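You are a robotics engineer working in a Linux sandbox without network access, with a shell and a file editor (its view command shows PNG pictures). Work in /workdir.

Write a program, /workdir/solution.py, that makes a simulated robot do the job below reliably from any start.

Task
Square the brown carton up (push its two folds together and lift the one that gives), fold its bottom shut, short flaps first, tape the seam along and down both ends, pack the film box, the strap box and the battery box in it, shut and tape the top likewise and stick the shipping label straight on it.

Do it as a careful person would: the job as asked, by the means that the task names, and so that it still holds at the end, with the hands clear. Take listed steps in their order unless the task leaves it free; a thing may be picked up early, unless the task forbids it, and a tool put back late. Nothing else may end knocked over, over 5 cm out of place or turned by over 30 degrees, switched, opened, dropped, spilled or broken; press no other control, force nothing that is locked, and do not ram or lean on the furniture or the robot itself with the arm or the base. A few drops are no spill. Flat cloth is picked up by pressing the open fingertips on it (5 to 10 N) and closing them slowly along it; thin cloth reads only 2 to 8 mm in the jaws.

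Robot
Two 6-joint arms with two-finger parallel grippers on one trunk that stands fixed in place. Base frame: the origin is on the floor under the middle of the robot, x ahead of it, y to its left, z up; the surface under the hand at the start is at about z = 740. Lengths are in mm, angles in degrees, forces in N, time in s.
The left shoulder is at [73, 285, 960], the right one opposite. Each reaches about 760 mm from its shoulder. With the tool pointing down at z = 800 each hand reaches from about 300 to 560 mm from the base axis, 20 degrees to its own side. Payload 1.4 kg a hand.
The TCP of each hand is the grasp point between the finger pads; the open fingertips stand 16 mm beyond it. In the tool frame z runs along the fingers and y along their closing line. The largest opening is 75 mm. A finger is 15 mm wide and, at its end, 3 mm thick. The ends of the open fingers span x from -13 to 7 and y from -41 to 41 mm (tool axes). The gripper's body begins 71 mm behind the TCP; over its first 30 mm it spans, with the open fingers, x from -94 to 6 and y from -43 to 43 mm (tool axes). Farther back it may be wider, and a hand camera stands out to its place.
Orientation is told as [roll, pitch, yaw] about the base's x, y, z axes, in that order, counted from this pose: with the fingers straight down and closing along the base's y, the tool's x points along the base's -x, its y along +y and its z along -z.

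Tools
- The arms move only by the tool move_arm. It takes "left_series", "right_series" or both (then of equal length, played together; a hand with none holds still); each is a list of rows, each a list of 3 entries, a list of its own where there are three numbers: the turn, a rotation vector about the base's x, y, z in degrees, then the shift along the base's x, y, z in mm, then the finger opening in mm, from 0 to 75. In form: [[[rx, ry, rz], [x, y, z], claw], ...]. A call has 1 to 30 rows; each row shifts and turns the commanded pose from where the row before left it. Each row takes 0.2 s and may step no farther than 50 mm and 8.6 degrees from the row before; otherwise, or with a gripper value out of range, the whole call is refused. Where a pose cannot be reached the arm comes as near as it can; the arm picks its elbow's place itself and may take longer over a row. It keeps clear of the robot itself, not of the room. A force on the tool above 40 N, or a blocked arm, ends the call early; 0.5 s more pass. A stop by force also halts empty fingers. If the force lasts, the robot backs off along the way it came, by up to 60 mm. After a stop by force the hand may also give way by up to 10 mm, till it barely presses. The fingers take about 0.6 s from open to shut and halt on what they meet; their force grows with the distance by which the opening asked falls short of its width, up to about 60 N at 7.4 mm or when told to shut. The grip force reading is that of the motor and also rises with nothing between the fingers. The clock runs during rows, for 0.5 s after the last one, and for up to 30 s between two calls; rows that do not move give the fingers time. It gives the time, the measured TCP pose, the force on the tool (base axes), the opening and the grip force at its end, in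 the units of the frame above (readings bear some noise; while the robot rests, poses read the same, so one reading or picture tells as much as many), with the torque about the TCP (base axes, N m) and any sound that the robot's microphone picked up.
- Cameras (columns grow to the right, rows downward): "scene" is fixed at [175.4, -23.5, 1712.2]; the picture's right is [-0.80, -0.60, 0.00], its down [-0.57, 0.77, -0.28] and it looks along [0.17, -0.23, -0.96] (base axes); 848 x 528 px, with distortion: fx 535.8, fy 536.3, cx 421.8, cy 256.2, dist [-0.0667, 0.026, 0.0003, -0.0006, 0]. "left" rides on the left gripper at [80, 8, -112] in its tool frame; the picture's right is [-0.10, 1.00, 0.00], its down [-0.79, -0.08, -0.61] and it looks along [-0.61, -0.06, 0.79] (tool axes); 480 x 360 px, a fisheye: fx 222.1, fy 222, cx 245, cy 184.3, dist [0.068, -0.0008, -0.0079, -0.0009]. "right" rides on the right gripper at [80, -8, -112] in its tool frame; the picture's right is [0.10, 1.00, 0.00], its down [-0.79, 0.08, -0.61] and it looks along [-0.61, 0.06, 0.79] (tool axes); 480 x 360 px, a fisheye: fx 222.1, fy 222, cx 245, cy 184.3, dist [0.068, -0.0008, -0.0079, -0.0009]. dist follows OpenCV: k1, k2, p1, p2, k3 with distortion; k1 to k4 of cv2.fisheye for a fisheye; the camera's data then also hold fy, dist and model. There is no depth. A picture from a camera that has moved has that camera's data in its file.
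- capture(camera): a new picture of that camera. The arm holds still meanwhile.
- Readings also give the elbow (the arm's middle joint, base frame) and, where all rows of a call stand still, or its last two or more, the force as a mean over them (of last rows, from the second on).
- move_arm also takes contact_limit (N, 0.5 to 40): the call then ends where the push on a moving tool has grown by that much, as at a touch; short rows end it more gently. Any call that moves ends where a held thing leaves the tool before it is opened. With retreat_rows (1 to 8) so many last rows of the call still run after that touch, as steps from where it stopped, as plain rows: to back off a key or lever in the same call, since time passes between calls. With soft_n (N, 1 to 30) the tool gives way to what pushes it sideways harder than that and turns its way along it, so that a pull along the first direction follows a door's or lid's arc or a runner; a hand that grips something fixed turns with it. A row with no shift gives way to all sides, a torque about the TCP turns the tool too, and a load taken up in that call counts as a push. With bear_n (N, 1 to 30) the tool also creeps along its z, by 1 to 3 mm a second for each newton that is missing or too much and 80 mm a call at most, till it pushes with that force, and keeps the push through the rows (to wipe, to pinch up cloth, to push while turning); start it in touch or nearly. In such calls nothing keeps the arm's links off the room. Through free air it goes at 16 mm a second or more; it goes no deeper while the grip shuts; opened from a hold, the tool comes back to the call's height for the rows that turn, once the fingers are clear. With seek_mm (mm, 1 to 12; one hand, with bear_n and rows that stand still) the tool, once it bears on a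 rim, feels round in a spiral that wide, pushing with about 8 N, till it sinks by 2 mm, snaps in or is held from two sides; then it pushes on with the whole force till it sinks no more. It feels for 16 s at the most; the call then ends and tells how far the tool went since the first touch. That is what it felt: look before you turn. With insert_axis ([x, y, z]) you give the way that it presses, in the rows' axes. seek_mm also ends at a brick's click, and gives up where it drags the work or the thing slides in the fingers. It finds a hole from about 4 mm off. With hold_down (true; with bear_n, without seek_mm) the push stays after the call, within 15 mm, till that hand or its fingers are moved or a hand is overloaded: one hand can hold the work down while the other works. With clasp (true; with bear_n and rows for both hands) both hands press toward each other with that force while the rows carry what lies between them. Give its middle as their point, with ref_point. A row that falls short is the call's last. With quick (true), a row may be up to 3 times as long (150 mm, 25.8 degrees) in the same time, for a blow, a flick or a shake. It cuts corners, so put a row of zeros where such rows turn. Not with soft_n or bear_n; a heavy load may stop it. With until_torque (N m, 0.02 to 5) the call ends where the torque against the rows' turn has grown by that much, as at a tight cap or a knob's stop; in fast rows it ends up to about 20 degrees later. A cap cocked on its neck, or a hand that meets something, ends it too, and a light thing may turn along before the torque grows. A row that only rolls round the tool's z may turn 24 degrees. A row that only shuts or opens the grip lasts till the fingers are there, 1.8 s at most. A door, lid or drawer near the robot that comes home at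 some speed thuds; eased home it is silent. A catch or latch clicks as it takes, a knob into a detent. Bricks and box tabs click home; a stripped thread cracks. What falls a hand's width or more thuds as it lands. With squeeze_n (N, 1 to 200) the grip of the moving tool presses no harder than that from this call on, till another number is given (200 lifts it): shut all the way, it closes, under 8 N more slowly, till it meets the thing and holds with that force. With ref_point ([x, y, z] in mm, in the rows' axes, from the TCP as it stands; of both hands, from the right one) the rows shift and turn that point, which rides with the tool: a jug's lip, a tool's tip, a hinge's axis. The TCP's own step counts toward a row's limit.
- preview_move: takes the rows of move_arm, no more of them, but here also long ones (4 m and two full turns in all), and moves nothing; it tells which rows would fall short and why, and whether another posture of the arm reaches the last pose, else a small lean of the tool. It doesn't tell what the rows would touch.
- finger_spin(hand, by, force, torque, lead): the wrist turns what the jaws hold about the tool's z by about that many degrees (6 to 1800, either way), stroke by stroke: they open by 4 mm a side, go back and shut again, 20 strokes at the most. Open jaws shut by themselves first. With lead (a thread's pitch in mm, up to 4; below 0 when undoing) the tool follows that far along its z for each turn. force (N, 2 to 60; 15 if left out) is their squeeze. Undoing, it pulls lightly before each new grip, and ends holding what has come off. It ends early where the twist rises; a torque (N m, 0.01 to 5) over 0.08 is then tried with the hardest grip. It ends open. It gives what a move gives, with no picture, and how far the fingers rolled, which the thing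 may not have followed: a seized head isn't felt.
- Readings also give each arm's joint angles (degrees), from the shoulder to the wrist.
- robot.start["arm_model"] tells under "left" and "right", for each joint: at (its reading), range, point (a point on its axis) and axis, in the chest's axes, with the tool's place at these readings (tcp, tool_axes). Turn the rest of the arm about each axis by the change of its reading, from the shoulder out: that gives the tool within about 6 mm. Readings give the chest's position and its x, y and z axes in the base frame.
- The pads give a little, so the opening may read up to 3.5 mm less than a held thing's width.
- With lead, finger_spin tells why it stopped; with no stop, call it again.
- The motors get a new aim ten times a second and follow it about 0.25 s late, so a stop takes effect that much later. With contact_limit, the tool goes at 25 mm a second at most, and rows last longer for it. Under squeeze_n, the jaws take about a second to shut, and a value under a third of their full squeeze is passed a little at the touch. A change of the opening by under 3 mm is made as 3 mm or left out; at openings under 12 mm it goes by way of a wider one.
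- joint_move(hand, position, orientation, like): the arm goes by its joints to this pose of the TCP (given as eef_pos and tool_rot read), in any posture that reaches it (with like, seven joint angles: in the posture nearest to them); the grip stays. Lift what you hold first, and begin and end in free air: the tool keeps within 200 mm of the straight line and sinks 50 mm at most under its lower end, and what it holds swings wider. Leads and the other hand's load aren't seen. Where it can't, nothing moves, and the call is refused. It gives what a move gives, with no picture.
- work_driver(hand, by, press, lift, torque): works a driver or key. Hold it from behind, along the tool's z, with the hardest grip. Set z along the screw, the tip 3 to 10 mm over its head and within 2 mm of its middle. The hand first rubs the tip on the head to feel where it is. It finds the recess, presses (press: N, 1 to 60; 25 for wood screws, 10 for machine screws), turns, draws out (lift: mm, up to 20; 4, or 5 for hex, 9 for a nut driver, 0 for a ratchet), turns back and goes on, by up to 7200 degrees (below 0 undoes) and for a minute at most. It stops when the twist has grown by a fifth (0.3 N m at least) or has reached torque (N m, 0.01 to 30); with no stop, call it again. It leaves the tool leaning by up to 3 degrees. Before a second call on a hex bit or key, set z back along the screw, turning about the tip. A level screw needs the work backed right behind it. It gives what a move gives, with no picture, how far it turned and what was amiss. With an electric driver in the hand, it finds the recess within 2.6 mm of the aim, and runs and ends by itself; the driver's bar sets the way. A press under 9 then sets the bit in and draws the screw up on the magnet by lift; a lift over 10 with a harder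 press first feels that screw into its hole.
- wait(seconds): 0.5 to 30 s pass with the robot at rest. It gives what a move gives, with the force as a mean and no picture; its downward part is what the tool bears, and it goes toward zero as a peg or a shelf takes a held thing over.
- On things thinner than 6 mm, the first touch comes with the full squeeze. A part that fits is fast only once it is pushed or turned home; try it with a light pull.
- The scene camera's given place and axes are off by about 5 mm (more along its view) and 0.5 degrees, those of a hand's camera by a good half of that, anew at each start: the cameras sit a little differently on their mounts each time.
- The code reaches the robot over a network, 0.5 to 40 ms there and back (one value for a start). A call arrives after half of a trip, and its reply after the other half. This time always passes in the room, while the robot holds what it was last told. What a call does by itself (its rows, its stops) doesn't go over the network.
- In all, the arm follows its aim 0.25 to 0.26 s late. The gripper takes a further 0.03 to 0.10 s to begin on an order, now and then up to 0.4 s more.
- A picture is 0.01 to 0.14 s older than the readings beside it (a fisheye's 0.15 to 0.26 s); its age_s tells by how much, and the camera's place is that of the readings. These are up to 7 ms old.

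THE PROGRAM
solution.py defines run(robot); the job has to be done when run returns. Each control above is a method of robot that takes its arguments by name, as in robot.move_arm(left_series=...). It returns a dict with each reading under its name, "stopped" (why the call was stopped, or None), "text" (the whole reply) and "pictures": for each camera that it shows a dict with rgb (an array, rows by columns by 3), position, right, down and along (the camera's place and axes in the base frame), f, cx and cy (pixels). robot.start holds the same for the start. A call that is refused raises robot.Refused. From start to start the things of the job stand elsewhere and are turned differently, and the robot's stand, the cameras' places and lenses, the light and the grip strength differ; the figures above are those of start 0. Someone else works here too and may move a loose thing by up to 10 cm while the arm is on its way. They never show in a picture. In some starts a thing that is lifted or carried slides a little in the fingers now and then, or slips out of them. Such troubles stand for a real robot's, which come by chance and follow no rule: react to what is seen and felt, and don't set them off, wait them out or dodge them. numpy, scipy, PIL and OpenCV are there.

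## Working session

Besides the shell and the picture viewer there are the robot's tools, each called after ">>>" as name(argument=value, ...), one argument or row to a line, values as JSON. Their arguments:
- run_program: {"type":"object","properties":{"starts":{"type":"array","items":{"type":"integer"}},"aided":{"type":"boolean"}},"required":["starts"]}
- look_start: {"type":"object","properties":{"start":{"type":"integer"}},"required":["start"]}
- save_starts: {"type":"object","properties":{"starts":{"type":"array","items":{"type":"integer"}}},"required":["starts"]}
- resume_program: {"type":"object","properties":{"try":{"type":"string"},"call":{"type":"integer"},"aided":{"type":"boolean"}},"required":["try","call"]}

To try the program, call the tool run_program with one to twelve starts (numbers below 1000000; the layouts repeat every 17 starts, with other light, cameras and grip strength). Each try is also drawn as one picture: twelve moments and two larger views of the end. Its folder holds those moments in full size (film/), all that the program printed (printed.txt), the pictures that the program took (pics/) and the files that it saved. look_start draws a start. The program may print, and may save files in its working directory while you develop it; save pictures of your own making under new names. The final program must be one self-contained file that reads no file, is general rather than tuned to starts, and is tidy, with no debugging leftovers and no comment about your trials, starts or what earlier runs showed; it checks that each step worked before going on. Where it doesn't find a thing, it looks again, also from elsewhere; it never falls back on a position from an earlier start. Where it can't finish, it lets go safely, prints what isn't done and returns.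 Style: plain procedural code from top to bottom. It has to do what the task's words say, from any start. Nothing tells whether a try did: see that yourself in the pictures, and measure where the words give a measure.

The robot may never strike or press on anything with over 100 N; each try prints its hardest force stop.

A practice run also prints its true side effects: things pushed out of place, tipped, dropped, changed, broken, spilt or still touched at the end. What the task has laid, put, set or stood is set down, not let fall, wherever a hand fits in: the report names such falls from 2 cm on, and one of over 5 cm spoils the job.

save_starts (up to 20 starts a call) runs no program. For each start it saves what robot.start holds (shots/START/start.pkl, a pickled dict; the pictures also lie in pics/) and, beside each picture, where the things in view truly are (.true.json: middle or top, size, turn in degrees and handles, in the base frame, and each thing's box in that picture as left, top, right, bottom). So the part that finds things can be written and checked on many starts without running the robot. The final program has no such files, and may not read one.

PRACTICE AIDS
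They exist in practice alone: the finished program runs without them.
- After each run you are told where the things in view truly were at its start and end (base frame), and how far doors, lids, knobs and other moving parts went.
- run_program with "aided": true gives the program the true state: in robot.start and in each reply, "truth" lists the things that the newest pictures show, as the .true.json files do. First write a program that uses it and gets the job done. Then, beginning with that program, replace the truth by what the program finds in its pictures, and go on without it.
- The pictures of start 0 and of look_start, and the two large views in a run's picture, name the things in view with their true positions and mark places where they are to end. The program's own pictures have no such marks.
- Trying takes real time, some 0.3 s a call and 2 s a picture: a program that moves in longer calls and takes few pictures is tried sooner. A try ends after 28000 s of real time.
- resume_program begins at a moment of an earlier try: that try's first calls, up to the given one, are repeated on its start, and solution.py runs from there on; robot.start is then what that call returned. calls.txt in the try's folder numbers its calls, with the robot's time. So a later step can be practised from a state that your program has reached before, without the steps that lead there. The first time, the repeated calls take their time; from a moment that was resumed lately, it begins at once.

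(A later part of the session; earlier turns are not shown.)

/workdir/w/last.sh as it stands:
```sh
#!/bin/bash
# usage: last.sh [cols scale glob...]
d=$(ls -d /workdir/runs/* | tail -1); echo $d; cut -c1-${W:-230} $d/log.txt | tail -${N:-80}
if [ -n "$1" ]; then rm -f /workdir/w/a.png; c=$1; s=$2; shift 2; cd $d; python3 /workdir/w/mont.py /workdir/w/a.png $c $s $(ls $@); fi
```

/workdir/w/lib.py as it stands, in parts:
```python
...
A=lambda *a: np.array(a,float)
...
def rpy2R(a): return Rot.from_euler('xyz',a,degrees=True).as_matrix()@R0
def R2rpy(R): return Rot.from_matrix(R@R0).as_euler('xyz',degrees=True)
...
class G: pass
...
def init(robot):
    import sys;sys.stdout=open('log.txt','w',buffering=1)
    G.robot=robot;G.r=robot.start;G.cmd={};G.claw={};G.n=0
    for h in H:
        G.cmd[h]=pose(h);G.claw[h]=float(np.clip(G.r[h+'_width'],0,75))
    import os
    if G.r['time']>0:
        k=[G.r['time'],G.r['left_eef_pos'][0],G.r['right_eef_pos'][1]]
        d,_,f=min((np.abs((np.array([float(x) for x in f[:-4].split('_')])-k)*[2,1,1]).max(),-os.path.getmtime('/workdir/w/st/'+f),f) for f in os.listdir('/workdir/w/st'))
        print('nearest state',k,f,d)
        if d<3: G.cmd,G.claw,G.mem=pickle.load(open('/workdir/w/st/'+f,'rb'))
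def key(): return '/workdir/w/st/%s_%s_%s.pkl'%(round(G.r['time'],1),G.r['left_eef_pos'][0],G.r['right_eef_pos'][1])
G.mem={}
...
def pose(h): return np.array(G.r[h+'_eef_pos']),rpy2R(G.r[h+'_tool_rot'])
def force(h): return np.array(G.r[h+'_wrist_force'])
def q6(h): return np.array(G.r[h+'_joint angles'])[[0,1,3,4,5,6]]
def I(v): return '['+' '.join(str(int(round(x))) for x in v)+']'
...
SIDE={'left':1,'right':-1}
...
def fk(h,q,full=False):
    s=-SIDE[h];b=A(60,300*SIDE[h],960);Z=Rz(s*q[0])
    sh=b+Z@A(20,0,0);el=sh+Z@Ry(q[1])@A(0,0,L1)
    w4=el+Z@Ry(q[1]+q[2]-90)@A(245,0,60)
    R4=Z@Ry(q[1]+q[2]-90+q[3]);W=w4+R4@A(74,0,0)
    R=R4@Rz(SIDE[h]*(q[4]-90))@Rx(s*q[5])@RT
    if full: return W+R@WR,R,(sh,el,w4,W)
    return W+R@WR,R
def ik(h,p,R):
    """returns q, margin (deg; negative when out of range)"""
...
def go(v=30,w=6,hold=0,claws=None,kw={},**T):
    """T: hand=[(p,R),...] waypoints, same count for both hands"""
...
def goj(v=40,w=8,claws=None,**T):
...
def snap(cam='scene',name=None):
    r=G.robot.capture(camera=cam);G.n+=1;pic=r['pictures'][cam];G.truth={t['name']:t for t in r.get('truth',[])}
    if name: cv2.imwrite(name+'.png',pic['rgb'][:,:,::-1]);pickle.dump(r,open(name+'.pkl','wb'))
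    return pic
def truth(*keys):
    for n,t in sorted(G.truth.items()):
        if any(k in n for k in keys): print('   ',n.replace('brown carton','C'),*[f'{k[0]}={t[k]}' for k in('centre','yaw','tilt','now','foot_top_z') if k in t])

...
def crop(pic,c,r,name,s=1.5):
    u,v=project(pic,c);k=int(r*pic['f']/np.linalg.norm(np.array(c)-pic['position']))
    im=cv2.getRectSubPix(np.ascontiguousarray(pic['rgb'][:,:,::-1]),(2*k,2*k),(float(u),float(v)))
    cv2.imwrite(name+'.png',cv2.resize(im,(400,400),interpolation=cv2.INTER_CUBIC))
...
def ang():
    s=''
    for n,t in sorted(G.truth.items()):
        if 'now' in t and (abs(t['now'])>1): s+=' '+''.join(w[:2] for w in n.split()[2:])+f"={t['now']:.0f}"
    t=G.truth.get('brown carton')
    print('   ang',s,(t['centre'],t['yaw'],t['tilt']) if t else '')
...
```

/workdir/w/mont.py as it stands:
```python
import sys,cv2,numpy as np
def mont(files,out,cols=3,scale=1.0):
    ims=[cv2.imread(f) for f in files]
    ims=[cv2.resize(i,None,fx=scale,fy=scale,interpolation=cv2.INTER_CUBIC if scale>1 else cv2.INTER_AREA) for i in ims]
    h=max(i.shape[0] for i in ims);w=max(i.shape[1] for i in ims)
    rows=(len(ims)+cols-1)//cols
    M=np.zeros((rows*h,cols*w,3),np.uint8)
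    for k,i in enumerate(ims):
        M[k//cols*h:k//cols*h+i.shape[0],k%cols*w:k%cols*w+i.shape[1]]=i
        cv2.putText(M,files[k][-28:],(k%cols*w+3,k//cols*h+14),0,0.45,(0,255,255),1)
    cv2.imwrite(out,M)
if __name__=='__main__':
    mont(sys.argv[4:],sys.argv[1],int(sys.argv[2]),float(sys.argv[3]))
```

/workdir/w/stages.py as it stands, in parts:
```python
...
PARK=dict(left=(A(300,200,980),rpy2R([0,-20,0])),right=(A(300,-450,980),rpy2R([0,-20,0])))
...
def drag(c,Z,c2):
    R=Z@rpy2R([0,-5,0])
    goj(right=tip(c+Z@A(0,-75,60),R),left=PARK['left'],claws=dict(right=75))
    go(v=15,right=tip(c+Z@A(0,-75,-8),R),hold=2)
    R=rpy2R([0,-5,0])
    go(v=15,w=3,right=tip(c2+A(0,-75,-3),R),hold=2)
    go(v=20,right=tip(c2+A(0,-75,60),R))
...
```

```bash
cd /workdir; w/last.sh
```

```text
/workdir/runs/031_start15
nearest state [105.2, 302.3, -444.6] 105.2_302.3_-444.8.pkl 0.19999999999998863
walls [('', [359.0, -156.0, 866.0]), ('right wall', [441.0, -266.0, 866.0]), ('left wall', [431.0, -42.0, 866.0])]
   ang  babofl=2 bawa=92 lebofl=117 lewa=88 ribofl=116 riwa=88 ([363.0, -157.0, 866.0], -87.0, 90)
real 1.1920928955078125e-06
 t=114.2 l tip[427 -96 893] err[3 -8 22] [-4 -2 -1] F[-6 7 0] f[ 0.4  0.7 -4.8] w0.0 q[46 44 61 49 97 45] 
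 t=114.2 r tip[435 -216 890] err[5 6 19] [3 -3 1] F[1 0 5] f[ 2.3 -0.  -8.5] w0.0 q[7 14 108 35 79 4] 
UNREACH left [417.8 -90.9 973. ] [46.7 61.  13.8 84.5 98.2 46. ] -0.8
   ang  babofl=2 bawa=92 lebofl=59 lewa=88 ribofl=60 riwa=88 ([363.0, -159.0, 866.0], -87.0, 90)
   ang  babofl=2 bawa=92 lebofl=129 lewa=88 ribofl=119 riwa=88 ([360.0, -152.0, 866.0], -87.0, 90)
real 6.065450668334961
 t=118.2 l tip[422 -91 878] err[-1 -4 7] [-1 0 0] F[6 -7 6] f[ 1.  -0.3 -1.8] w0.0 q[46 48 58 53 97 46] 
 t=118.2 r tip[434 -218 889] err[4 4 18] [1 -2 0] F[0 1 4] f[ 2.6  0.8 -8.4] w0.0 q[7 14 108 35 80 5] 
UNREACH left [417.8 -90.9 973. ] [46.7 61.  13.8 84.5 98.2 46. ] -0.8
   ang  babofl=2 bawa=92 lebofl=77 lewa=88 ribofl=72 riwa=88 ([361.0, -153.0, 866.0], -88.0, 90)
   ang  babofl=1 bawa=93 lebofl=127 lewa=87 ribofl=122 riwa=87 ([359.0, -147.0, 866.0], -87.0, 90)
real 10.586069583892822
 t=137.8 l tip[421 -91 877] err[-2 -4 7] [-1 0 0] F[5 -6 5] f[ 1.2 -0.4 -1.9] w0.0 q[46 48 58 53 97 46] 
 t=137.8 r tip[434 -218 888] err[4 4 18] [1 -2 0] F[0 2 5] f[ 2.6  0.8 -8.3] w0.0 q[7 14 108 36 80 5] 
UNREACH left [417.8 -90.9 973. ] [46.7 61.  13.8 84.5 98.2 46. ] -0.8
   ang  babofl=1 bawa=92 lebofl=77 lewa=88 ribofl=84 riwa=88 ([359.0, -150.0, 866.0], -88.0, 90)
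   ang  babofl=1 bawa=93 lebofl=126 lewa=87 ribofl=123 riwa=87 ([358.0, -145.0, 866.0], -88.0, 90)
real 10.793150186538696
 t=172.3 l tip[421 -90 877] err[-2 -3 7] [-1 0 0] F[6 -7 6] f[ 1.2 -0.4 -1.8] w0.0 q[46 48 58 53 97 46] 
 t=172.3 r tip[433 -218 888] err[4 4 18] [2 -2 0] F[0 2 6] f[ 2.6  0.7 -8.3] w0.0 q[7 14 108 36 80 5] 
UNREACH left [417.8 -90.9 973. ] [46.7 61.  13.8 84.5 98.2 46. ] -0.8
   ang  babofl=1 bawa=92 lebofl=77 lewa=88 ribofl=78 riwa=88 ([359.0, -148.0, 866.0], -89.0, 90)
   ang  babofl=1 bawa=93 lebofl=126 lewa=87 ribofl=124 riwa=87 ([358.0, -143.0, 866.0], -88.0, 90)
real 22.135332107543945
 t=206.9 l tip[421 -90 877] err[-2 -4 6] [-1 0 0] F[6 -7 6] f[ 1.3 -0.5 -1.8] w0.0 q[46 48 58 54 97 46] 
 t=206.9 r tip[434 -218 889] err[5 3 18] [1 -2 0] F[0 2 5] f[ 2.7  0.8 -8.2] w0.0 q[7 14 108 36 80 5] 
UNREACH left [417.8 -90.9 973. ] [46.7 61.  13.8 84.5 98.2 46. ] -0.8
   ang  babofl=1 bawa=92 lebofl=77 lewa=88 ribofl=78 riwa=88 ([358.0, -147.0, 866.0], -89.0, 90)
   ang  babofl=1 bawa=92 lebofl=77 lewa=88 ribofl=78 riwa=88 ([358.0, -147.0, 866.0], -89.0, 90)
   ang  babofl=1 bawa=92 lebofl=77 lewa=88 ribofl=78 riwa=88 ([358.0, -147.0, 866.0], -89.0, 90)
```

```bash
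cd /workdir
cat > solution.py <<'E'
import sys; sys.path.insert(0,'/workdir/w')
from stages import *
def run(robot):
    init(robot);rng=np.random.default_rng(int(G.r['left_eef_pos'][0]*10)%1000);D=[]
    goj(**PARK)
    def rec():
        for h in H: D.append((h,ik(h,*G.cmd[h])[0],q6(h),pose(h)))
    rec()
    for k in range(14):
        T={}
        for h in H:
            while True:
                p=A(rng.uniform(330,520),SIDE[h]*rng.uniform(130,400),rng.uniform(870,1000));R=rpy2R([-SIDE[h]*rng.uniform(-5,45),rng.uniform(-45,-5),rng.uniform(-50,50)])
                if ik(h,p,R)[1]>10: break
            T[h]=(p,R)
        goj(**T);rec()
        for j in range(2):
            go(v=10,**{h:(G.cmd[h][0]+rng.normal(0,18,3),G.cmd[h][1]) for h in H});rec()
    pickle.dump(D,open('D.pkl','wb'))
E
```

```text
(no output)
```

>>> run_program(
  starts=[15,10],
)

```text
start 15: the program ran to its end; ended at 66 s after 43 calls; force stops 0; side effects: none; picture: runs/032_start15/film.png
truly, at the start (base frame, mm): film box middle [684.0, 59.0, 759.0], turned 25.0 degrees; brown carton inside top [466.0, -91.0, 818.0], turned -99.0 degrees; strap box middle [438.0, 132.0, 760.0], turned -30.0 degrees; battery box middle [488.0, 291.0, 755.0], turned -56.0 degrees; shipping label middle [651.0, 192.0, 815.0], turned -80.0 degrees; brown carton front bottom flap middle [422.0, -84.0, 742.0], turned to 0.0 degrees (shut 90.0, open 0.0); brown carton left bottom flap middle [432.0, -50.0, 748.0], turned to 0.0 degrees (shut 90.0, open 0.0); brown carton back bottom flap middle [398.0, -232.0, 751.0], turned to 0.0 degrees (shut 90.0, open 0.0); brown carton right bottom flap middle [397.0, -268.0, 744.0], turned to -0.0 degrees (shut 90.0, open 0.0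); brown carton left wall middle [516.0, -64.0, 748.0], turned to 2.0 degrees (shut 90.0, open 0.0); brown carton back wall middle [486.0, -246.0, 751.0], turned to 178.0 degrees (shut 90.0, open 0.0); brown carton right wall middle [481.0, -281.0, 744.0], turned to 2.0 degrees (shut 90.0, open 0.0); brown carton left top flap middle [599.0, -77.0, 748.0], turned to 0.0 degrees (shut 90.0, open 0.0); brown carton front top flap middle [598.0, -113.0, 742.0], turned to 0.0 degrees (shut 90.0, open 0.0); label feeder middle [676.0, 196.0, 777.0], turned -80.0 degrees; brown carton back top flap middle [574.0, -261.0, 751.0], turned to 0.0 degrees (shut 90.0, open 0.0)
truly, at the end (base frame, mm): film box middle [684.0, 59.0, 759.0], turned 25.0 degrees; brown carton inside top [466.0, -91.0, 818.0], turned -99.0 degrees; strap box middle [438.0, 132.0, 760.0], turned -30.0 degrees; battery box middle [488.0, 291.0, 755.0], turned -56.0 degrees; shipping label middle [651.0, 192.0, 815.0], turned -80.0 degrees; brown carton back bottom flap middle [398.0, -232.0, 751.0], turned to 0.0 degrees (shut 90.0, open 0.0); brown carton right bottom flap middle [397.0, -268.0, 744.0], turned to -0.0 degrees (shut 90.0, open 0.0); brown carton back wall middle [486.0, -246.0, 751.0], turned to 178.0 degrees (shut 90.0, open 0.0); brown carton right wall middle [481.0, -281.0, 744.0], turned to 2.0 degrees (shut 90.0, open 0.0); brown carton front bottom flap middle [422.0, -84.0, 742.0], turned to 0.0 degrees (shut 90.0, open 0.0); brown carton left bottom flap middle [432.0, -50.0, 748.0], turned to 0.0 degrees (shut 90.0, open 0.0); brown carton back top flap middle [574.0, -261.0, 751.0], turned to 0.0 degrees (shut 90.0, open 0.0); brown carton left wall middle [516.0, -64.0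, 748.0], turned to 2.0 degrees (shut 90.0, open 0.0); brown carton right top flap middle [564.0, -295.0, 744.0], turned to -0.0 degrees (shut 90.0, open 0.0); brown carton front top flap middle [598.0, -113.0, 742.0], turned to 0.0 degrees (shut 90.0, open 0.0); brown carton left top flap middle [599.0, -77.0, 748.0], turned to 0.0 degrees (shut 90.0, open 0.0)
truly, parts that move: brown carton front bottom flap turns from 90 (shut) to 0 (open) degrees: 0 at the start, 0 to 0 on the way, 0 at the end; brown carton left bottom flap turns from 90 (shut) to 0 (open) degrees: 0 at the start, 0 to 0 on the way, 0 at the end; brown carton back bottom flap turns from 90 (shut) to 0 (open) degrees: 0 at the start, 0 to 0 on the way, 0 at the end; brown carton right bottom flap turns from 90 (shut) to 0 (open) degrees: -0 at the start, -0 to -0 on the way, -0 at the end; brown carton left wall turns from 90 (shut) to 0 (open) degrees: 2 at the start, 2 to 2 on the way, 2 at the end; brown carton back wall turns from 90 (shut) to 0 (open) degrees: 178 at the start, 178 to 178 on the way, 178 at the end; brown carton right wall turns from 90 (shut) to 0 (open) degrees: 2 at the start, 2 to 2 on the way, 2 at the end; brown carton left top flap turns from 90 (shut) to 0 (open) degrees: 0 at the start, 0 to 0 on the way, 0 at the end

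start 10: the program ran to its end; ended at 72 s after 43 calls; force stops 0; side effects: none; picture: runs/032_start10/film.png
truly, at the start (base frame, mm): brown carton middle [546.0, -250.0, 742.0], turned -102.0 degrees; film box middle [609.0, -36.0, 759.0], turned 20.0 degrees; brown carton inside top [502.0, -240.0, 818.0], turned -102.0 degrees; strap box middle [468.0, -23.0, 760.0], turned 150.0 degrees; battery box middle [440.0, 110.0, 755.0], turned 75.0 degrees; shipping label middle [615.0, 176.0, 815.0], turned -117.0 degrees; brown carton front bottom flap middle [459.0, -231.0, 742.0], turned to 0.0 degrees (shut 90.0, open 0.0); brown carton left bottom flap middle [470.0, -198.0, 748.0], turned to 0.0 degrees (shut 90.0, open 0.0); brown carton back bottom flap middle [428.0, -378.0, 751.0], turned to 0.0 degrees (shut 90.0, open 0.0); brown carton right bottom flap middle [424.0, -413.0, 744.0], turned to -0.0 degrees (shut 90.0, open 0.0); brown carton left wall middle [553.0, -215.0, 748.0], turned to 2.0 degrees (shut 90.0, open 0.0); brown carton back wall middle [515.0, -396.0, 751.0], turned to 178.0 degrees (shut 90.0, open 0.0); brown carton left top flap middle [636.0, -233.0, 748.0], turned to 0.0 degrees (shut 90.0, open 0.0); brown carton front top flap middle [633.0, -268.0, 742.0], turned to 0.0 degrees (shut 90.0, open 0.0); brown carton back top flap middle [601.0, -415.0, 751.0], turned to 0.0 degrees (shut 90.0, open 0.0)
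truly, at the end (base frame, mm): brown carton middle [546.0, -250.0, 742.0], turned -102.0 degrees; film box middle [609.0, -36.0, 759.0], turned 20.0 degrees; brown carton inside top [502.0, -240.0, 818.0], turned -102.0 degrees; strap box middle [468.0, -23.0, 760.0], turned 150.0 degrees; battery box middle [440.0, 110.0, 755.0], turned 75.0 degrees; shipping label middle [615.0, 176.0, 815.0], turned -117.0 degrees; brown carton left bottom flap middle [470.0, -198.0, 748.0], turned to 0.0 degrees (shut 90.0, open 0.0); brown carton front bottom flap middle [459.0, -231.0, 742.0], turned to 0.0 degrees (shut 90.0, open 0.0); brown carton left wall middle [553.0, -215.0, 748.0], turned to 2.0 degrees (shut 90.0, open 0.0); label feeder middle [638.0, 164.0, 777.0], turned -117.0 degrees; brown carton back bottom flap middle [428.0, -378.0, 751.0], turned to 0.0 degrees (shut 90.0, open 0.0); brown carton left top flap middle [636.0, -233.0, 748.0], turned to 0.0 degrees (shut 90.0, open 0.0); brown carton front top flap middle [633.0, -268.0, 742.0], turned to 0.0 degrees (shut 90.0, open 0.0); brown carton back wall middle [515.0, -396.0, 751.0], turned to 178.0 degrees (shut 90.0, open 0.0); brown carton right bottom flap middle [424.0, -413.0, 744.0], turned to -0.0 degrees (shut 90.0, open 0.0); brown carton back top flap middle [601.0, -415.0, 751.0], turned to 0.0 degrees (shut 90.0, open 0.0)
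truly, parts that move: brown carton front bottom flap turns from 90 (shut) to 0 (open) degrees: 0 at the start, 0 to 0 on the way, 0 at the end; brown carton left bottom flap turns from 90 (shut) to 0 (open) degrees: 0 at the start, 0 to 0 on the way, 0 at the end; brown carton back bottom flap turns from 90 (shut) to 0 (open) degrees: 0 at the start, 0 to 0 on the way, 0 at the end; brown carton right bottom flap turns from 90 (shut) to 0 (open) degrees: -0 at the start, -0 to -0 on the way, -0 at the end; brown carton left wall turns from 90 (shut) to 0 (open) degrees: 2 at the start, 2 to 2 on the way, 2 at the end; brown carton back wall turns from 90 (shut) to 0 (open) degrees: 178 at the start, 178 to 178 on the way, 178 at the end; brown carton left top flap turns from 90 (shut) to 0 (open) degrees: 0 at the start, 0 to 0 on the way, 0 at the end; brown carton front top flap turns from 90 (shut) to 0 (open) degrees: 0 at the start, 0 to 0 on the way, 0 at the end
```

```bash
cd /workdir; cat > w/t9.py <<'E'
import sys,glob; sys.path.insert(0,'/workdir/w')
from lib import *
import matplotlib; matplotlib.use('Agg'); import matplotlib.pyplot as plt
fig,ax=plt.subplots(4,6,figsize=(15,9));r=0
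for f in sorted(glob.glob('/workdir/runs/*/D.pkl'))[-2:]:
    D=pickle.load(open(f,'rb'))
    for h in H:
        c=np.array([d[1] for d in D if d[0]==h]);m=np.array([d[2] for d in D if d[0]==h]);mi=np.array([ik(h,*d[3])[0] for d in D if d[0]==h])
        print(f,h,'ik(pose)-q',(mi-m).mean(0),(mi-m).std(0))
        dq=np.diff(m,axis=0);e=(m-c)[1:]
        for j in range(6):
            ax[r,j].scatter(np.arcsinh(dq[:,j]),e[:,j],c=np.arange(len(e))%3==0,s=12,cmap='coolwarm');ax[r,j].grid();ax[r,j].set_ylim(-3,3)
        r+=1
plt.tight_layout();plt.savefig('/workdir/w/a.png',dpi=75)
E
python3 w/t9.py; cat $(ls -d runs/* | tail -1)/log.txt
```

```text
UNREACH right [ 510.2 -113.9  965. ] [ 9.2 66.7 13.8 93.6 46.7 -3.9] -5.6
NOTE ['right hand out of reach, approached as far as the arm can: row 3 (row 3: joint 4 at its end (1 is at the shoulder); short by 8.0 mm and 0.0 degrees)']Traceback (most recent call last):
  File "/workdir/w/t9.py", line 3, in <module>
    import matplotlib; matplotlib.use('Agg'); import matplotlib.pyplot as plt
    ^^^^^^^^^^^^^^^^^
ModuleNotFoundError: No module named 'matplotlib'
```

View /workdir/w/a.png

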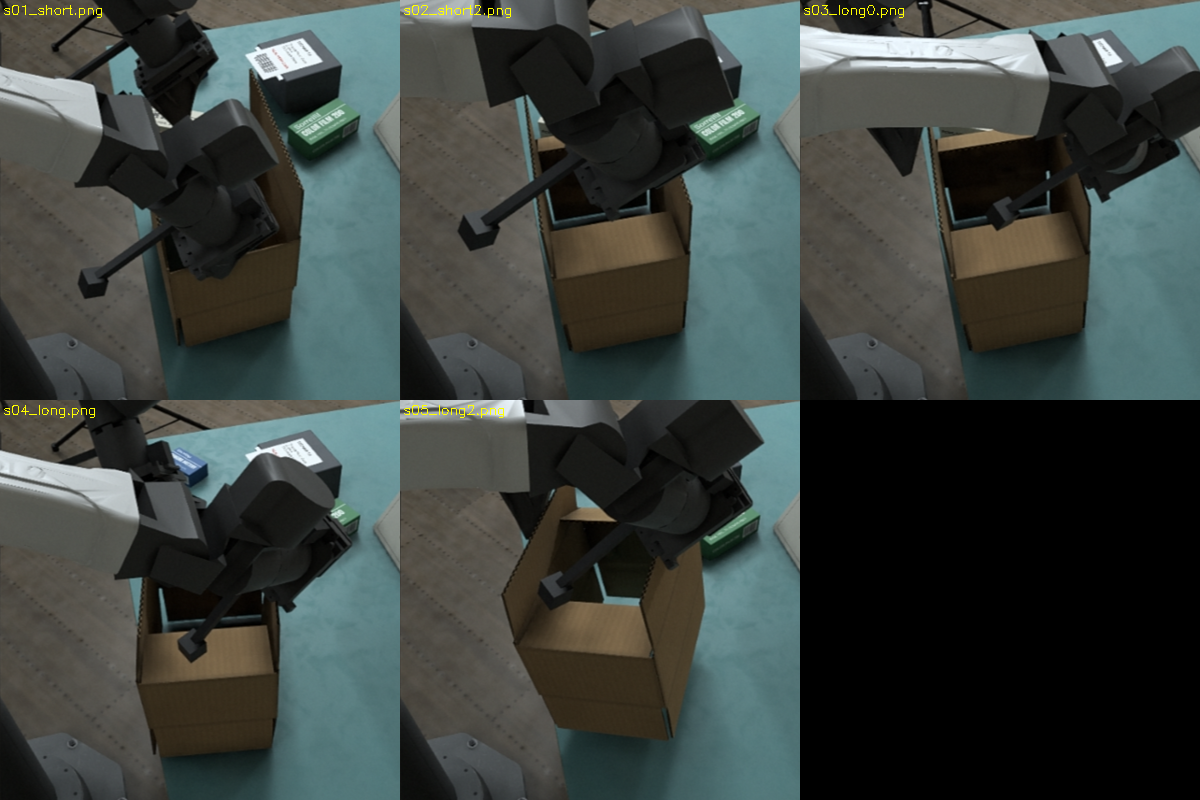

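```bash
cd /workdir; cat > w/t9.py <<'E'
import sys,glob; sys.path.insert(0,'/workdir/w')
from lib import *
np.set_printoptions(precision=2)
def grav(h,q):
    def U(q):
        p,R,(sh,el,w4,W)=fk(h,q,True)
        return A(el[2]*.5+sh[2]*.5,(el[2]+w4[2])/2,(w4[2]+W[2])/2,(W+R@A(0,0,60))[2])@A(1.2,1.0,.6,.8)*9.8e-3
    return np.array([(U(q+np.eye(6)[i]*.01)-U(q))/np.radians(.01) for i in range(6)])
for f in sorted(glob.glob('/workdir/runs/*/D.pkl'))[-2:]:
    D=pickle.load(open(f,'rb'))
    for h in H:
        c=np.array([d[1] for d in D if d[0]==h]);m=np.array([d[2] for d in D if d[0]==h]);mi=np.array([ik(h,*d[3])[0] for d in D if d[0]==h])
        print(f[14:],h,'ik(pose)-q',(mi-m).mean(0),(mi-m).std(0))
        dq=np.diff(m,axis=0);e=(m-c)[1:];g=np.array([grav(h,q) for q in m[1:]])
        for j in range(6):
            k=(abs(dq[:,j])>.3)&(abs(e).max(1)<4);s=np.sign(dq[k,j])
            X=np.c_[-s,np.ones(k.sum())];b=np.linalg.lstsq(X,e[k,j],rcond=None)[0];r=e[k,j]-X@b
            X2=np.c_[X,-s*(abs(g[k,j])-abs(g[k,j]).mean()),g[k,j]-g[k,j].mean()];b2=np.linalg.lstsq(X2,e[k,j],rcond=None)[0];r2=e[k,j]-X2@b2
            print('  J',j+1,k.sum(),b,round(r.std(),2),'|',b2,round(r2.std(),2),'g',round(g[k,j].mean(),1))
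E
python3 w/t9.py
```

```text
032_start10/D.pkl left ik(pose)-q [-0.   -0.02  0.01 -0.01  0.    0.01] [0.04 0.05 0.06 0.05 0.05 0.04]
  J 1 40 [ 0.42 -0.05] 0.18 | [ 4.27e-01 -5.23e-02 -1.76e+09 -1.76e+09] 0.17 g 0.0
  J 2 37 [1.32 0.12] 0.34 | [1.32 0.21 0.14 0.  ] 0.26 g -7.8
  J 3 40 [ 1.03 -0.08] 0.49 | [ 1.09 -0.12  0.44  0.59] 0.47 g -4.9
  J 4 39 [1.17 0.35] 0.61 | [1.17 0.34 0.84 0.52] 0.59 g -0.3
  J 5 25 [1.15 0.01] 0.54 | [ 0.98  0.05  0.84 -1.92] 0.43 g -0.1
  J 6 34 [ 1.18 -0.09] 0.7 | [ 1.18 -0.09  0.    0.  ] 0.7 g 0.0
032_start10/D.pkl right ik(pose)-q [-0.01 -0.   -0.    0.01 -0.   -0.  ] [0.04 0.05 0.07 0.07 0.05 0.06]
  J 1 39 [ 0.33 -0.04] 0.17 | [ 3.23e-01 -3.90e-02  1.51e+09 -1.51e+09] 0.17 g -0.0
  J 2 35 [1.21 0.01] 0.34 | [ 1.31  0.17  0.16 -0.06] 0.23 g -6.5
  J 3 37 [1.18 0.28] 0.27 | [ 1.17  0.28 -0.01 -0.13] 0.27 g -5.1
  J 4 39 [ 1.14 -0.02] 0.77 | [ 1.15 -0.02 -0.08  0.16] 0.77 g -0.5
  J 5 33 [1.12 0.05] 0.35 | [ 1.06  0.02  0.88 -1.04] 0.31 g -0.1
  J 6 38 [ 1.09 -0.05] 0.38 | [ 1.09 -0.05  0.    0.  ] 0.38 g 0.0
032_start15/D.pkl left ik(pose)-q [-0.   -0.    0.02 -0.    0.01  0.  ] [0.04 0.05 0.06 0.07 0.05 0.05]
  J 1 36 [ 0.37 -0.53] 0.44 | [ 3.69e-01 -5.31e-01  7.01e+08 -7.01e+08] 0.44 g -0.0
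  J 2 32 [1.17 1.35] 0.84 | [1.14 1.38 0.08 0.1 ] 0.81 g -6.6
  J 3 36 [0.98 0.62] 0.8 | [ 1.01  0.63  0.29 -0.99] 0.74 g -4.9
  J 4 34 [ 0.86 -0.68] 0.8 | [ 0.91 -0.72  0.36  0.45] 0.79 g -0.4
  J 5 25 [ 1.24 -0.13] 0.76 | [ 1.05 -0.15  1.24 -4.93] 0.53 g -0.1
  J 6 34 [ 0.95 -0.56] 0.76 | [ 0.95 -0.56  0.    0.  ] 0.76 g 0.0
032_start15/D.pkl right ik(pose)-q [-0.    0.   -0.01  0.01 -0.01 -0.01] [0.03 0.07 0.11 0.08 0.04 0.04]
  J 1 37 [0.43 0.31] 0.27 | [ 4.31e-01  2.98e-01  5.72e+09 -1.46e+09] 0.27 g -0.0
  J 2 33 [1.19 0.  ] 0.38 | [ 1.27  0.06  0.06 -0.1 ] 0.33 g -7.1
  J 3 36 [1.15 0.26] 0.56 | [ 1.15  0.26  0.38 -0.12] 0.54 g -4.9
  J 4 40 [1.28 0.7 ] 0.85 | [1.28 0.7  0.17 0.18] 0.85 g -0.3
  J 5 32 [ 1.29 -0.36] 0.69 | [ 0.98 -0.35 -0.29 -3.23] 0.62 g -0.1
  J 6 36 [0.9  0.64] 0.76 | [0.9  0.64 0.   0.  ] 0.76 g 0.0
```

```bash
cd /workdir
cat > w/core.py <<'E'
import cv2
import numpy as np
from scipy.spatial.transform import Rotation


class State:
    """What the program knows about the robot and the job."""


S = State()
HANDS = ('left', 'right')
SIDE = {'left': 1, 'right': -1}
TABLE = 740.0


# ------------------------------------------------------------------ geometry
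def vec(*a):
    return np.array(a, float)


def unit(v):
    return np.asarray(v, float) / np.linalg.norm(v)


def sin(a):
    return np.sin(np.radians(a))


def cos(a):
    return np.cos(np.radians(a))


def atan(y, x):
    return np.degrees(np.arctan2(y, x))


def turned(v):
    return Rotation.from_rotvec(np.radians(v)).as_matrix()


def turn_of(R):
    return np.degrees(Rotation.from_matrix(R).as_rotvec())


def Rx(a):
    return np.array([[1, 0, 0], [0, cos(a), -sin(a)], [0, sin(a), cos(a)]])


def Ry(a):
    return np.array([[cos(a), 0, sin(a)], [0, 1, 0], [-sin(a), 0, cos(a)]])


def Rz(a):
    return np.array([[cos(a), -sin(a), 0], [sin(a), cos(a), 0], [0, 0, 1]])


UP = vec(0, 0, 1)
DOWN = np.diag([-1.0, 1, -1])


def rpy(roll, pitch, yaw=0):
    return Rz(yaw) @ Ry(pitch) @ Rx(roll) @ DOWN


def frame(z, x=None, y=None):
    z = unit(z)
    x = np.cross(y, z) if x is None else np.asarray(x, float)
    x = unit(x - z * (x @ z))
    return np.array([x, np.cross(z, x), z]).T


# ------------------------------------------------------------------ the arms
Q_LOW = vec(-148, -88, 2, -88, 2, -118)
Q_HIGH = vec(173, 118, 175, 88, 178, 118)
WRIST = vec(44, 0, 166.3)
UPPER, FORE, BEND = 264.0, np.hypot(245, 60), atan(60, 245)
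FLANGE = np.array([[0, 0, 1.0], [0, 1, 0], [-1, 0, 0]])
STIFFNESS = vec(80, 80, 80, 10, 10, 10)
FRICTION = vec(0.36, 1.2, 1.05, 1.05, 1.05, 1.05)
FLEX = 0.35


def links(h, q):
    """Points on the six joints' axes, those axes, and the tool's pose."""
    s = -SIDE[h]
    base = vec(60, 300 * SIDE[h], 960)
    Z = Rz(s * q[0])
    shoulder = base + Z @ vec(20, 0, 0)
    elbow = shoulder + Z @ Ry(q[1]) @ vec(0, 0, UPPER)
    knuckle = elbow + Z @ Ry(q[1] + q[2] - 90) @ vec(245, 0, 60)
    R4 = Z @ Ry(q[1] + q[2] - 90 + q[3])
    wrist = knuckle + 74 * R4[:, 0]
    R = R4 @ Rz(SIDE[h] * (q[4] - 90)) @ Rx(s * q[5]) @ FLANGE
    points = np.array([base, shoulder, elbow, knuckle, wrist, wrist])
    axes = np.array([s * UP, Z[:, 1], Z[:, 1], Z[:, 1], SIDE[h] * R4[:, 2], s * R[:, 2]])
    return points, axes, wrist + R @ WRIST, R


def fk(h, q):
    return links(h, q)[2:]


def ik(h, p, R):
    """Joint angles for a pose, and how many degrees they keep from their ends."""
    s = -SIDE[h]
    W = p - R @ WRIST - vec(60, 300 * SIDE[h], 960)
    a = atan(W[1], W[0])
    local = Rz(-a) @ R
    d = local[:, 2]
    side = np.degrees(np.arcsin(np.clip(d[1], -1, 1)))
    dip = (atan(-d[2], d[0]) + 120) % 360 - 120
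    u, v = np.hypot(W[0], W[1]) - 20 - 74 * cos(dip), W[2] + 74 * sin(dip)
    D = np.hypot(u, v)
    inner = np.degrees(np.arccos(np.clip((UPPER ** 2 + FORE ** 2 - D * D) / (2 * UPPER * FORE), -1, 1)))
    lift = np.degrees(np.arccos(np.clip((UPPER ** 2 + D * D - FORE ** 2) / (2 * UPPER * D), -1, 1)))
    q2, q3 = atan(u, v) - lift, 180 - inner + BEND
    M = (Ry(dip) @ Rz(side)).T @ local @ FLANGE.T
    q = vec(s * a, q2, q3, dip - (q2 + q3 - 90), 90 + SIDE[h] * side, s * atan(M[2, 1], M[1, 1]))
    return q, min((q - Q_LOW).min(), (Q_HIGH - q).min(), (UPPER + FORE - D) * 0.8)


def margin(h, way):
    return ik(h, way[0], way[1])[1]


def give(h, q, wrench):
    """How far the soft joints yield (degrees) while the tool exerts a wrench about its TCP."""
    points, axes, p, R = links(h, q)
    moments = np.cross((p - points) / 1000, wrench[:3]) + wrench[3:]
    return np.degrees((axes * moments).sum(1) / STIFFNESS)


def pose(h):
    return np.array(S.reply[h + '_eef_pos']), rpy(*S.reply[h + '_tool_rot'])


def joints(h):
    return np.array(S.reply[h + '_joint angles'])[[0, 1, 3, 4, 5, 6]]


def width(h):
    return S.reply[h + '_width']


def at(p, R, point=(0, 0, 0), push=(0, 0, 0), claw=None):
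    """A waypoint: the tool's point (tool axes) is at p and pushes with that force."""
    arm, push = R @ vec(*point), vec(*push)
    return vec(*p) - arm + FLEX * push, R, np.r_[push, np.cross(arm / 1000, push)], claw


def tip(p, R, push=(0, 0, 0), claw=None, side=0):
    """A waypoint for the fingertips, or with side for one of them."""
    return at(p, R, (0, side, 16), push, claw)


def start_arms(robot):
    S.robot, S.reply = robot, robot.start
    S.sent, S.aim, S.drag, S.claw, S.load, S.last = {}, {}, {}, {}, {}, {}
    for h in HANDS:
        S.claw[h], S.load[h] = float(np.clip(width(h), 0, 75)), None
        take_reading(h)


def take_reading(h):
    S.sent[h], S.aim[h] = pose(h), (*pose(h), np.zeros(6), None)
    S.drag[h], S.last[h] = np.zeros(6), joints(h)


def command(h, q, wrench):
    """The pose to ask for, so that the arm comes to q against its load and its joints' friction."""
    if S.load[h] is not None:
        weight, centre = S.load[h]
        wrench = wrench + np.r_[weight * UP, np.cross(fk(h, q)[1] @ centre / 1000, weight * UP)]
    q = q + give(h, q, wrench)
    S.drag[h] = np.clip(S.drag[h] + (q - S.last[h]) * 5, -1, 1)
    S.last[h] = q
    q = q + S.drag[h] * FRICTION
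    q[2] = max(q[2], BEND + 6)
    return fk(h, np.clip(q, Q_LOW + 0.5, Q_HIGH - 0.5))


def rows_needed(a, b, speed, turn):
    far = max(np.linalg.norm(b[0] - a[0]) / speed, np.linalg.norm(turn_of(b[1] @ a[1].T)) / turn)
    return max(1, int(np.ceil(far - 1e-6)))


def between(a, b, t):
    return a[0] + (b[0] - a[0]) * t, turned(turn_of(b[1] @ a[1].T) * t) @ a[1]


def move(speed=30, turn=6, rest=0, swing=False, options={}, **ways):
    """Takes each hand through its waypoints, in straight lines or (swing) by its joints.
    Speed and turn are per row. Tells whether the hands got through."""
    ways = {h: [w] if isinstance(w, tuple) else list(w) for h, w in ways.items()}
    rows = {h: [] for h in ways}
    sent = dict(S.sent)
    for k in range(max(map(len, ways.values()))):
        goal = {h: w[min(k, len(w) - 1)] for h, w in ways.items()}
        ends = {h: (ik(h, *S.aim[h][:2])[0], ik(h, *goal[h][:2])[0]) for h in ways}
        n = max(rows_needed(S.aim[h], goal[h], speed, turn) for h in ways)
        if swing:
            n = max([n] + [int(abs(b - a).max() / turn) for a, b in ends.values()])
        for h in ways:
            S.claw[h] = S.claw[h] if goal[h][3] is None else float(goal[h][3])
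            if margin(h, goal[h]) < -1: print('UNREACH', h, goal[h][0].round(), ends[h][1].round())  # DEV
        for t in np.arange(1, n + 1) / n:
            step = {}
            for h in ways:
                a, b = ends[h]
                q = a + (b - a) * t if swing else ik(h, *between(S.aim[h], goal[h], t))[0]
                step[h] = command(h, q, S.aim[h][2] + (goal[h][2] - S.aim[h][2]) * t)
            parts = max(rows_needed(sent[h], step[h], 48, 8.3) for h in ways)
            for h in ways:
                rows[h] += [(*between(sent[h], step[h], (i + 1) / parts), S.claw[h]) for i in range(parts)]
            sent.update(step)
        S.aim.update(goal)
    for h in ways:
        rows[h] += rows[h][-1:] * rest
    return play(rows, options)


def play(rows, options):
    for first in range(0, max(map(len, rows.values())), 30):
        series = {}
        for h in rows:
            series[h + '_series'] = []
            for p, R, claw in rows[h][first:first + 30]:
                q, Q = S.sent[h]
                series[h + '_series'].append([turn_of(R @ Q.T).tolist(), (p - q).tolist(), claw])
                S.sent[h] = (p, R)
        S.reply = S.robot.move_arm(**series, **options)
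        if S.reply['stopped'] or 'out of reach' in S.reply['text']:
            print('STOP', S.reply['stopped'] or [l for l in S.reply['text'].split('\n') if 'out of reach' in l])  # DEV
            for h in rows:
                take_reading(h)
            S.hook()  # DEV
            return False
        S.hook()  # DEV
    return True


def grip(rest=2, options={}, **claws):
    return move(rest=rest, options=options, **{h: (*S.aim[h][:3], c) for h, c in claws.items()})


def shifted(h, d, claw=None):
    return S.aim[h][0] + d, S.aim[h][1], np.zeros(6), claw


def wait(seconds):
    S.reply = S.robot.wait(seconds=seconds)
E
cat > w/dev.py <<'E'
from core import *
import pickle,os,sys,time
from lib import project,rays,onplane,topview,crop,I
np.set_printoptions(precision=1,suppress=True,linewidth=200)
ST='/workdir/w/st2/'
os.makedirs(ST,exist_ok=True)
def _key(): return [S.reply['time'],S.reply['left_eef_pos'][0],S.reply['right_eef_pos'][1]]
def save(): pickle.dump({k:v for k,v in S.__dict__.items() if k not in('robot','reply','hook','k')},open(ST+'%s_%s_%s.pkl'%tuple(_key()),'wb'))
def init(robot):
    sys.stdout=open('log.txt','w',buffering=1)
    start_arms(robot);S.hook=save;S.k=0;S.truth={t['name']:t for t in robot.start.get('truth',[])};S.look=vec(450,-150,850)
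    if S.reply['time']>0:
        d,_,f=min((np.abs((np.array([float(x) for x in f[:-4].split('_')])-_key())*[2,1,1]).max(),-os.path.getmtime(ST+f),f) for f in os.listdir(ST))
        if d<3: S.__dict__.update(pickle.load(open(ST+f,'rb')))
        else: print('NO STATE',d)
def force(h): return np.array(S.reply[h+'_wrist_force'])
def show(*hs,tag=''):
    for h in hs or HANDS:
        p,R=pose(h);a=S.aim[h]
        print(f"{tag} t={S.reply['time']:.1f} {h[0]} tip{I(p+16*R[:,2])} err{I(p+16*R[:,2]-a[0]-16*a[1][:,2])} {I(turn_of(R@a[1].T))} F{I(force(h))} w{width(h)} q{I(joints(h))}")
def snap(cam='scene'):
    r=S.robot.capture(camera=cam);S.truth={t['name']:t for t in r.get('truth',[])};return r['pictures'][cam]
def shot(name,r=250,cam='scene',c=None):
    S.k+=1;name=f's{S.k:02d}_{name}';pic=snap(cam)
    if cam=='scene': crop(pic,S.look if c is None else c,r,name)
    else: cv2.imwrite(name+'.png',cv2.resize(pic['rgb'][:,:,::-1],(400,300),interpolation=cv2.INTER_AREA))
    return pic
def truth(*keys):
    for n,t in sorted(S.truth.items()):
        if any(k in n for k in keys): print('   ',n.replace('brown carton','C'),*[f'{k[0]}={t[k]}' for k in('centre','yaw','tilt','now','foot_top_z') if k in t])
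def ang(tag=''):
    s=''
    for n,t in sorted(S.truth.items()):
        if 'now' in t and (abs(t['now'])>1): s+=' '+''.join(w[:2] for w in n.split()[2:])+f"={t['now']:.0f}"
    t=S.truth.get('brown carton')
    print('   ang',tag,s,(I(t['centre']),t['yaw'],t['tilt']) if t else '')
def walls():
    """centre and yaw of the carton from the truth"""
    T={n[13:]:t for n,t in S.truth.items() if n.startswith('brown carton')}
    for a,b in (('left wall','right wall'),('left bottom flap','right bottom flap'),('left top flap','right top flap')):
        if a in T and b in T:
            if 'wall' in a: l,r=vec(*T[a]['centre']),vec(*T[b]['centre'])
            else: l,r=vec(*T[a]['pivot']),vec(*T[b]['pivot'])
            d=l-r;d*=np.sign(d[1]);c=(l+r)/2;yaw=atan(-d[0],d[1]);print('carton',I(c),round(yaw))
            return c,yaw
    print('no walls')
PARK=dict(left=at((300,200,980),rpy(0,-20)),right=at((300,-450,980),rpy(0,-20)))
def park(*hs): move(speed=40,turn=8,swing=True,**{h:PARK[h] for h in hs or HANDS})
E
cat > solution.py <<'E'
import sys; sys.path.insert(0,'/workdir/w')
from dev import *
def foldshort(c,yaw,zh,deep=45):
    Z=Rz(yaw)
    def T(y,z,lean):
        return {h:tip(c*[1,1,0]+Z@vec(-10,SIDE[h]*(110-y),zh+z),rpy(-SIDE[h]*lean,-20,yaw),side=-SIDE[h]*39,claw=75) for h in HANDS}
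    def path(*ps): 
        P=[T(*p) for p in ps];return {h:[p[h] for p in P] for h in HANDS}
    move(swing=True,**T(-30,100,25));show()
    move(speed=15,**path((-25,55,25)));show();shot('a')
    move(speed=12,**path((20,48,25),(38,22,20),(38,0,15),(35,-35,12)));show();snap();ang()
    if deep: move(speed=8,**path((8,-deep,10)))
    wait(6);show();shot('b');ang()
    move(speed=15,**path((35,-30,12),(38,10,15),(20,50,20),(-10,100,25)));shot('c');ang()
def run(robot):
    init(robot);snap()
    c,yaw=walls();S.look=c+vec(0,0,30)
    foldshort(c,yaw,913)
    walls();save()
E
```

```text
(no output)
```

>>> resume_program(
  try="021_start15",
  call=51,
  aided=true,
)

```text
start 15: the program crashed; ended at 105 s after 0 calls; force stops 0; side effects: none; picture: runs/033_start15/film.png
truly, at the start (base frame, mm): film box middle [684.0, 59.0, 759.0], turned 25.0 degrees; brown carton inside top [466.0, -91.0, 818.0], turned -99.0 degrees; strap box middle [438.0, 132.0, 760.0], turned -30.0 degrees; battery box middle [488.0, 291.0, 755.0], turned -56.0 degrees; shipping label middle [651.0, 192.0, 815.0], turned -80.0 degrees; brown carton front bottom flap middle [422.0, -84.0, 742.0], turned to 0.0 degrees (shut 90.0, open 0.0); brown carton left bottom flap middle [432.0, -50.0, 748.0], turned to 0.0 degrees (shut 90.0, open 0.0); brown carton back bottom flap middle [398.0, -232.0, 751.0], turned to 0.0 degrees (shut 90.0, open 0.0); brown carton right bottom flap middle [397.0, -268.0, 744.0], turned to -0.0 degrees (shut 90.0, open 0.0); brown carton left wall middle [516.0, -64.0, 748.0], turned to 2.0 degrees (shut 90.0, open 0.0); brown carton back wall middle [486.0, -246.0, 751.0], turned to 178.0 degrees (shut 90.0, open 0.0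); brown carton right wall middle [481.0, -281.0, 744.0], turned to 2.0 degrees (shut 90.0, open 0.0); brown carton left top flap middle [599.0, -77.0, 748.0], turned to 0.0 degrees (shut 90.0, open 0.0); brown carton front top flap middle [598.0, -113.0, 742.0], turned to 0.0 degrees (shut 90.0, open 0.0); label feeder middle [676.0, 196.0, 777.0], turned -80.0 degrees; brown carton back top flap middle [574.0, -261.0, 751.0], turned to 0.0 degrees (shut 90.0, open 0.0)
truly, at the end (base frame, mm): brown carton middle [359.0, -156.0, 866.0], turned -87.0 degrees; film box middle [684.0, 59.0, 759.0], turned 25.0 degrees; brown carton inside top [436.0, -153.0, 911.0], turned -87.0 degrees; strap box middle [438.0, 132.0, 760.0], turned -30.0 degrees; battery box middle [488.0, 291.0, 755.0], turned -56.0 degrees; shipping label middle [651.0, 192.0, 815.0], turned -80.0 degrees; brown carton right bottom flap middle [441.0, -266.0, 951.0], turned to -0.0 degrees (shut 90.0, open 0.0); brown carton right wall middle [441.0, -266.0, 866.0], turned to 88.7 degrees (shut 90.0, open 0.0); brown carton left bottom flap middle [431.0, -42.0, 951.0], turned to -0.0 degrees (shut 90.0, open 0.0); brown carton left wall middle [431.0, -42.0, 866.0], turned to 88.7 degrees (shut 90.0, open 0.0); brown carton front bottom flap middle [359.0, -156.0, 955.0], turned to 0.1 degrees (shut 90.0, open 0.0); brown carton right top flap middle [441.0, -266.0, 782.0], turned to -0.0 degrees (shut 90.0, open 0.0); brown carton left top flap middle [431.0, -42.0, 782.0], turned to 0.0 degrees (shut 90.0, open 0.0); brown carton front top flap middle [360.0, -156.0, 778.0], turned to 1.9 degrees (shut 90.0, open 0.0); red tape gun middle [564.0, -516.0, 769.0], turned 10.0 degrees; brown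 carton back bottom flap middle [511.0, -152.0, 955.0], turned to 1.8 degrees (shut 90.0, open 0.0)
truly, parts that move: brown carton front bottom flap turns from 90 (shut) to 0 (open) degrees: 0 at the start, 0 to 0.1 on the way, 0.1 at the end; brown carton left bottom flap turns from 90 (shut) to 0 (open) degrees: 0 at the start, 0 to 0 on the way, -0 at the end; brown carton back bottom flap turns from 90 (shut) to 0 (open) degrees: 0 at the start, 0 to 1.8 on the way, 1.8 at the end; brown carton right bottom flap turns from 90 (shut) to 0 (open) degrees: -0 at the start, -0 to -0 on the way, -0 at the end; brown carton left wall turns from 90 (shut) to 0 (open) degrees: 2 at the start, 2 to 88.7 on the way, 88.7 at the end; brown carton back wall turns from 90 (shut) to 0 (open) degrees: 178 at the start, 178 to 178 on the way, 178 at the end; brown carton right wall turns from 90 (shut) to 0 (open) degrees: 2 at the start, 2 to 88.7 on the way, 88.7 at the end; brown carton left top flap turns from 90 (shut) to 0 (open) degrees: 0 at the start, 0 to 0 on the way, 0 at the end
Traceback (most recent call last):
  File "solution.py", line 16, in run
    init(robot);snap()
    ~~~~^^^^^^^
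  File "/workdir/w/dev.py", line 13, in init
    d,_,f=min((np.abs((np.array([float(x) for x in f[:-4].split('_')])-_key())*[2,1,1]).max(),-os.path.getmtime(ST+f),f) for f in os.listdir(ST))
          ~~~^^^^^^^^^^^^^^^^^^^^^^^^^^^^^^^^^^^^^^^^^^^^^^^^^^^^^^^^^^^^^^^^^^^^^^^^^^^^^^^^^^^^^^^^^^^^^^^^^^^^^^^^^^^^^^^^^^^^^^^^^^^^^^^^^^^^
ValueError: min() iterable argument is empty
```

```bash
cd /workdir; w/last.sh 3 1 's*.png'; tail -2 $(ls -d runs/* | tail -1)/calls.txt
```

```text
/workdir/runs/033_start15
50 102.2 s move_arm
51 105.2 s move_armls: cannot access 's*.png': No such file or directory
Traceback (most recent call last):
  File "/workdir/w/mont.py", line 13, in <module>
    mont(sys.argv[4:],sys.argv[1],int(sys.argv[2]),float(sys.argv[3]))
    ~~~~^^^^^^^^^^^^^^^^^^^^^^^^^^^^^^^^^^^^^^^^^^^^^^^^^^^^^^^^^^^^^^
  File "/workdir/w/mont.py", line 5, in mont
    h=max(i.shape[0] for i in ims);w=max(i.shape[1] for i in ims)
ValueError: max() iterable argument is empty
```

```bash
cd /workdir; python3 - <<'E'
import sys;sys.path.insert(0,'w')
from core import *
import pickle
cmd,claw,mem=pickle.load(open('w/st/105.2_302.3_-444.8.pkl','rb'))
d=dict(sent=cmd,aim={h:(*cmd[h],np.zeros(6),None) for h in HANDS},drag={h:np.zeros(6) for h in HANDS},claw=claw,load={h:None for h in HANDS},last={h:ik(h,*cmd[h])[0] for h in HANDS})
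pickle.dump(d,open('w/st2/105.2_302.3_-444.8.pkl','wb'))
E
cat > w/dry.py <<'E'
"""dry run of solution.py on an ideal robot: finds crashes and unreachable poses. usage: dry.py [run_dir for start state]"""
import sys,os,pickle,runpy,glob,json;sys.path.insert(0,'/workdir/w')
import dev;from dev import *
from lib import R2rpy,loadpic
os.makedirs('/tmp/dry',exist_ok=True);os.chdir('/tmp/dry')
st=pickle.load(open('/workdir/w/laststart.pkl','rb'))
class Robot:
    Refused=ValueError
    def __init__(s): s.start=st['start'];s.r=dict(s.start);s.P=None;s.rows=0
    def rep(s): return dict(s.r,stopped=None,text='',truth=st['truth'])
    def move_arm(s,**k):
        for h in HANDS:
            if h+'_series' in k:
                rows=k[h+'_series'];assert 0<len(rows)<=30
                for a,b,c in rows: assert np.linalg.norm(a)<=8.6 and np.linalg.norm(b)<=50 and 0<=c<=75,(a,b,c)
                p,R=S.aim[h][:2];q=ik(h,p,R)[0];s.r[h+'_eef_pos']=p.tolist();s.r[h+'_tool_rot']=R2rpy(R).tolist();s.r[h+'_width']=rows[-1][2];s.r[h+'_joint angles']=np.insert(q,2,0).tolist()
        s.r['time']+=.5+.2*len(rows);return s.rep()
    def wait(s,seconds): return s.rep()
    def capture(s,camera): return dict(s.rep(),pictures={camera:st['pic']})
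dev.save=lambda:None;dev.DRY=True
out=sys.stdout
try: runpy.run_path('/workdir/solution.py')['run'](Robot())
finally: sys.stdout=out;os.system("grep -E 'UNREACH|NO STATE' log.txt | head -20")
print('dry ok')
E
python3 - <<'E'
s=open('/workdir/w/dev.py').read()
s=s.replace("def save(): pickle.dump(","DRY=False\ndef save():\n    if not DRY: pickle.dump(")
s=s.replace("    r=S.robot.capture(camera=cam);S.truth={t['name']:t for t in r.get('truth',[])};return r['pictures'][cam]",
"""    r=S.robot.capture(camera=cam);S.truth={t['name']:t for t in r.get('truth',[])}
    if not DRY and not getattr(S,'first',None) is S.robot:
        S.first=S.robot;pickle.dump(dict(start=S.robot.start,truth=r.get('truth',[]),pic=r['pictures'][cam]),open('/workdir/w/laststart.pkl','wb'))
    return r['pictures'][cam]""").replace("'hook','k')","'hook','k','first')")
open('/workdir/w/dev.py','w').write(s)
E
```

```text
(no output)
```

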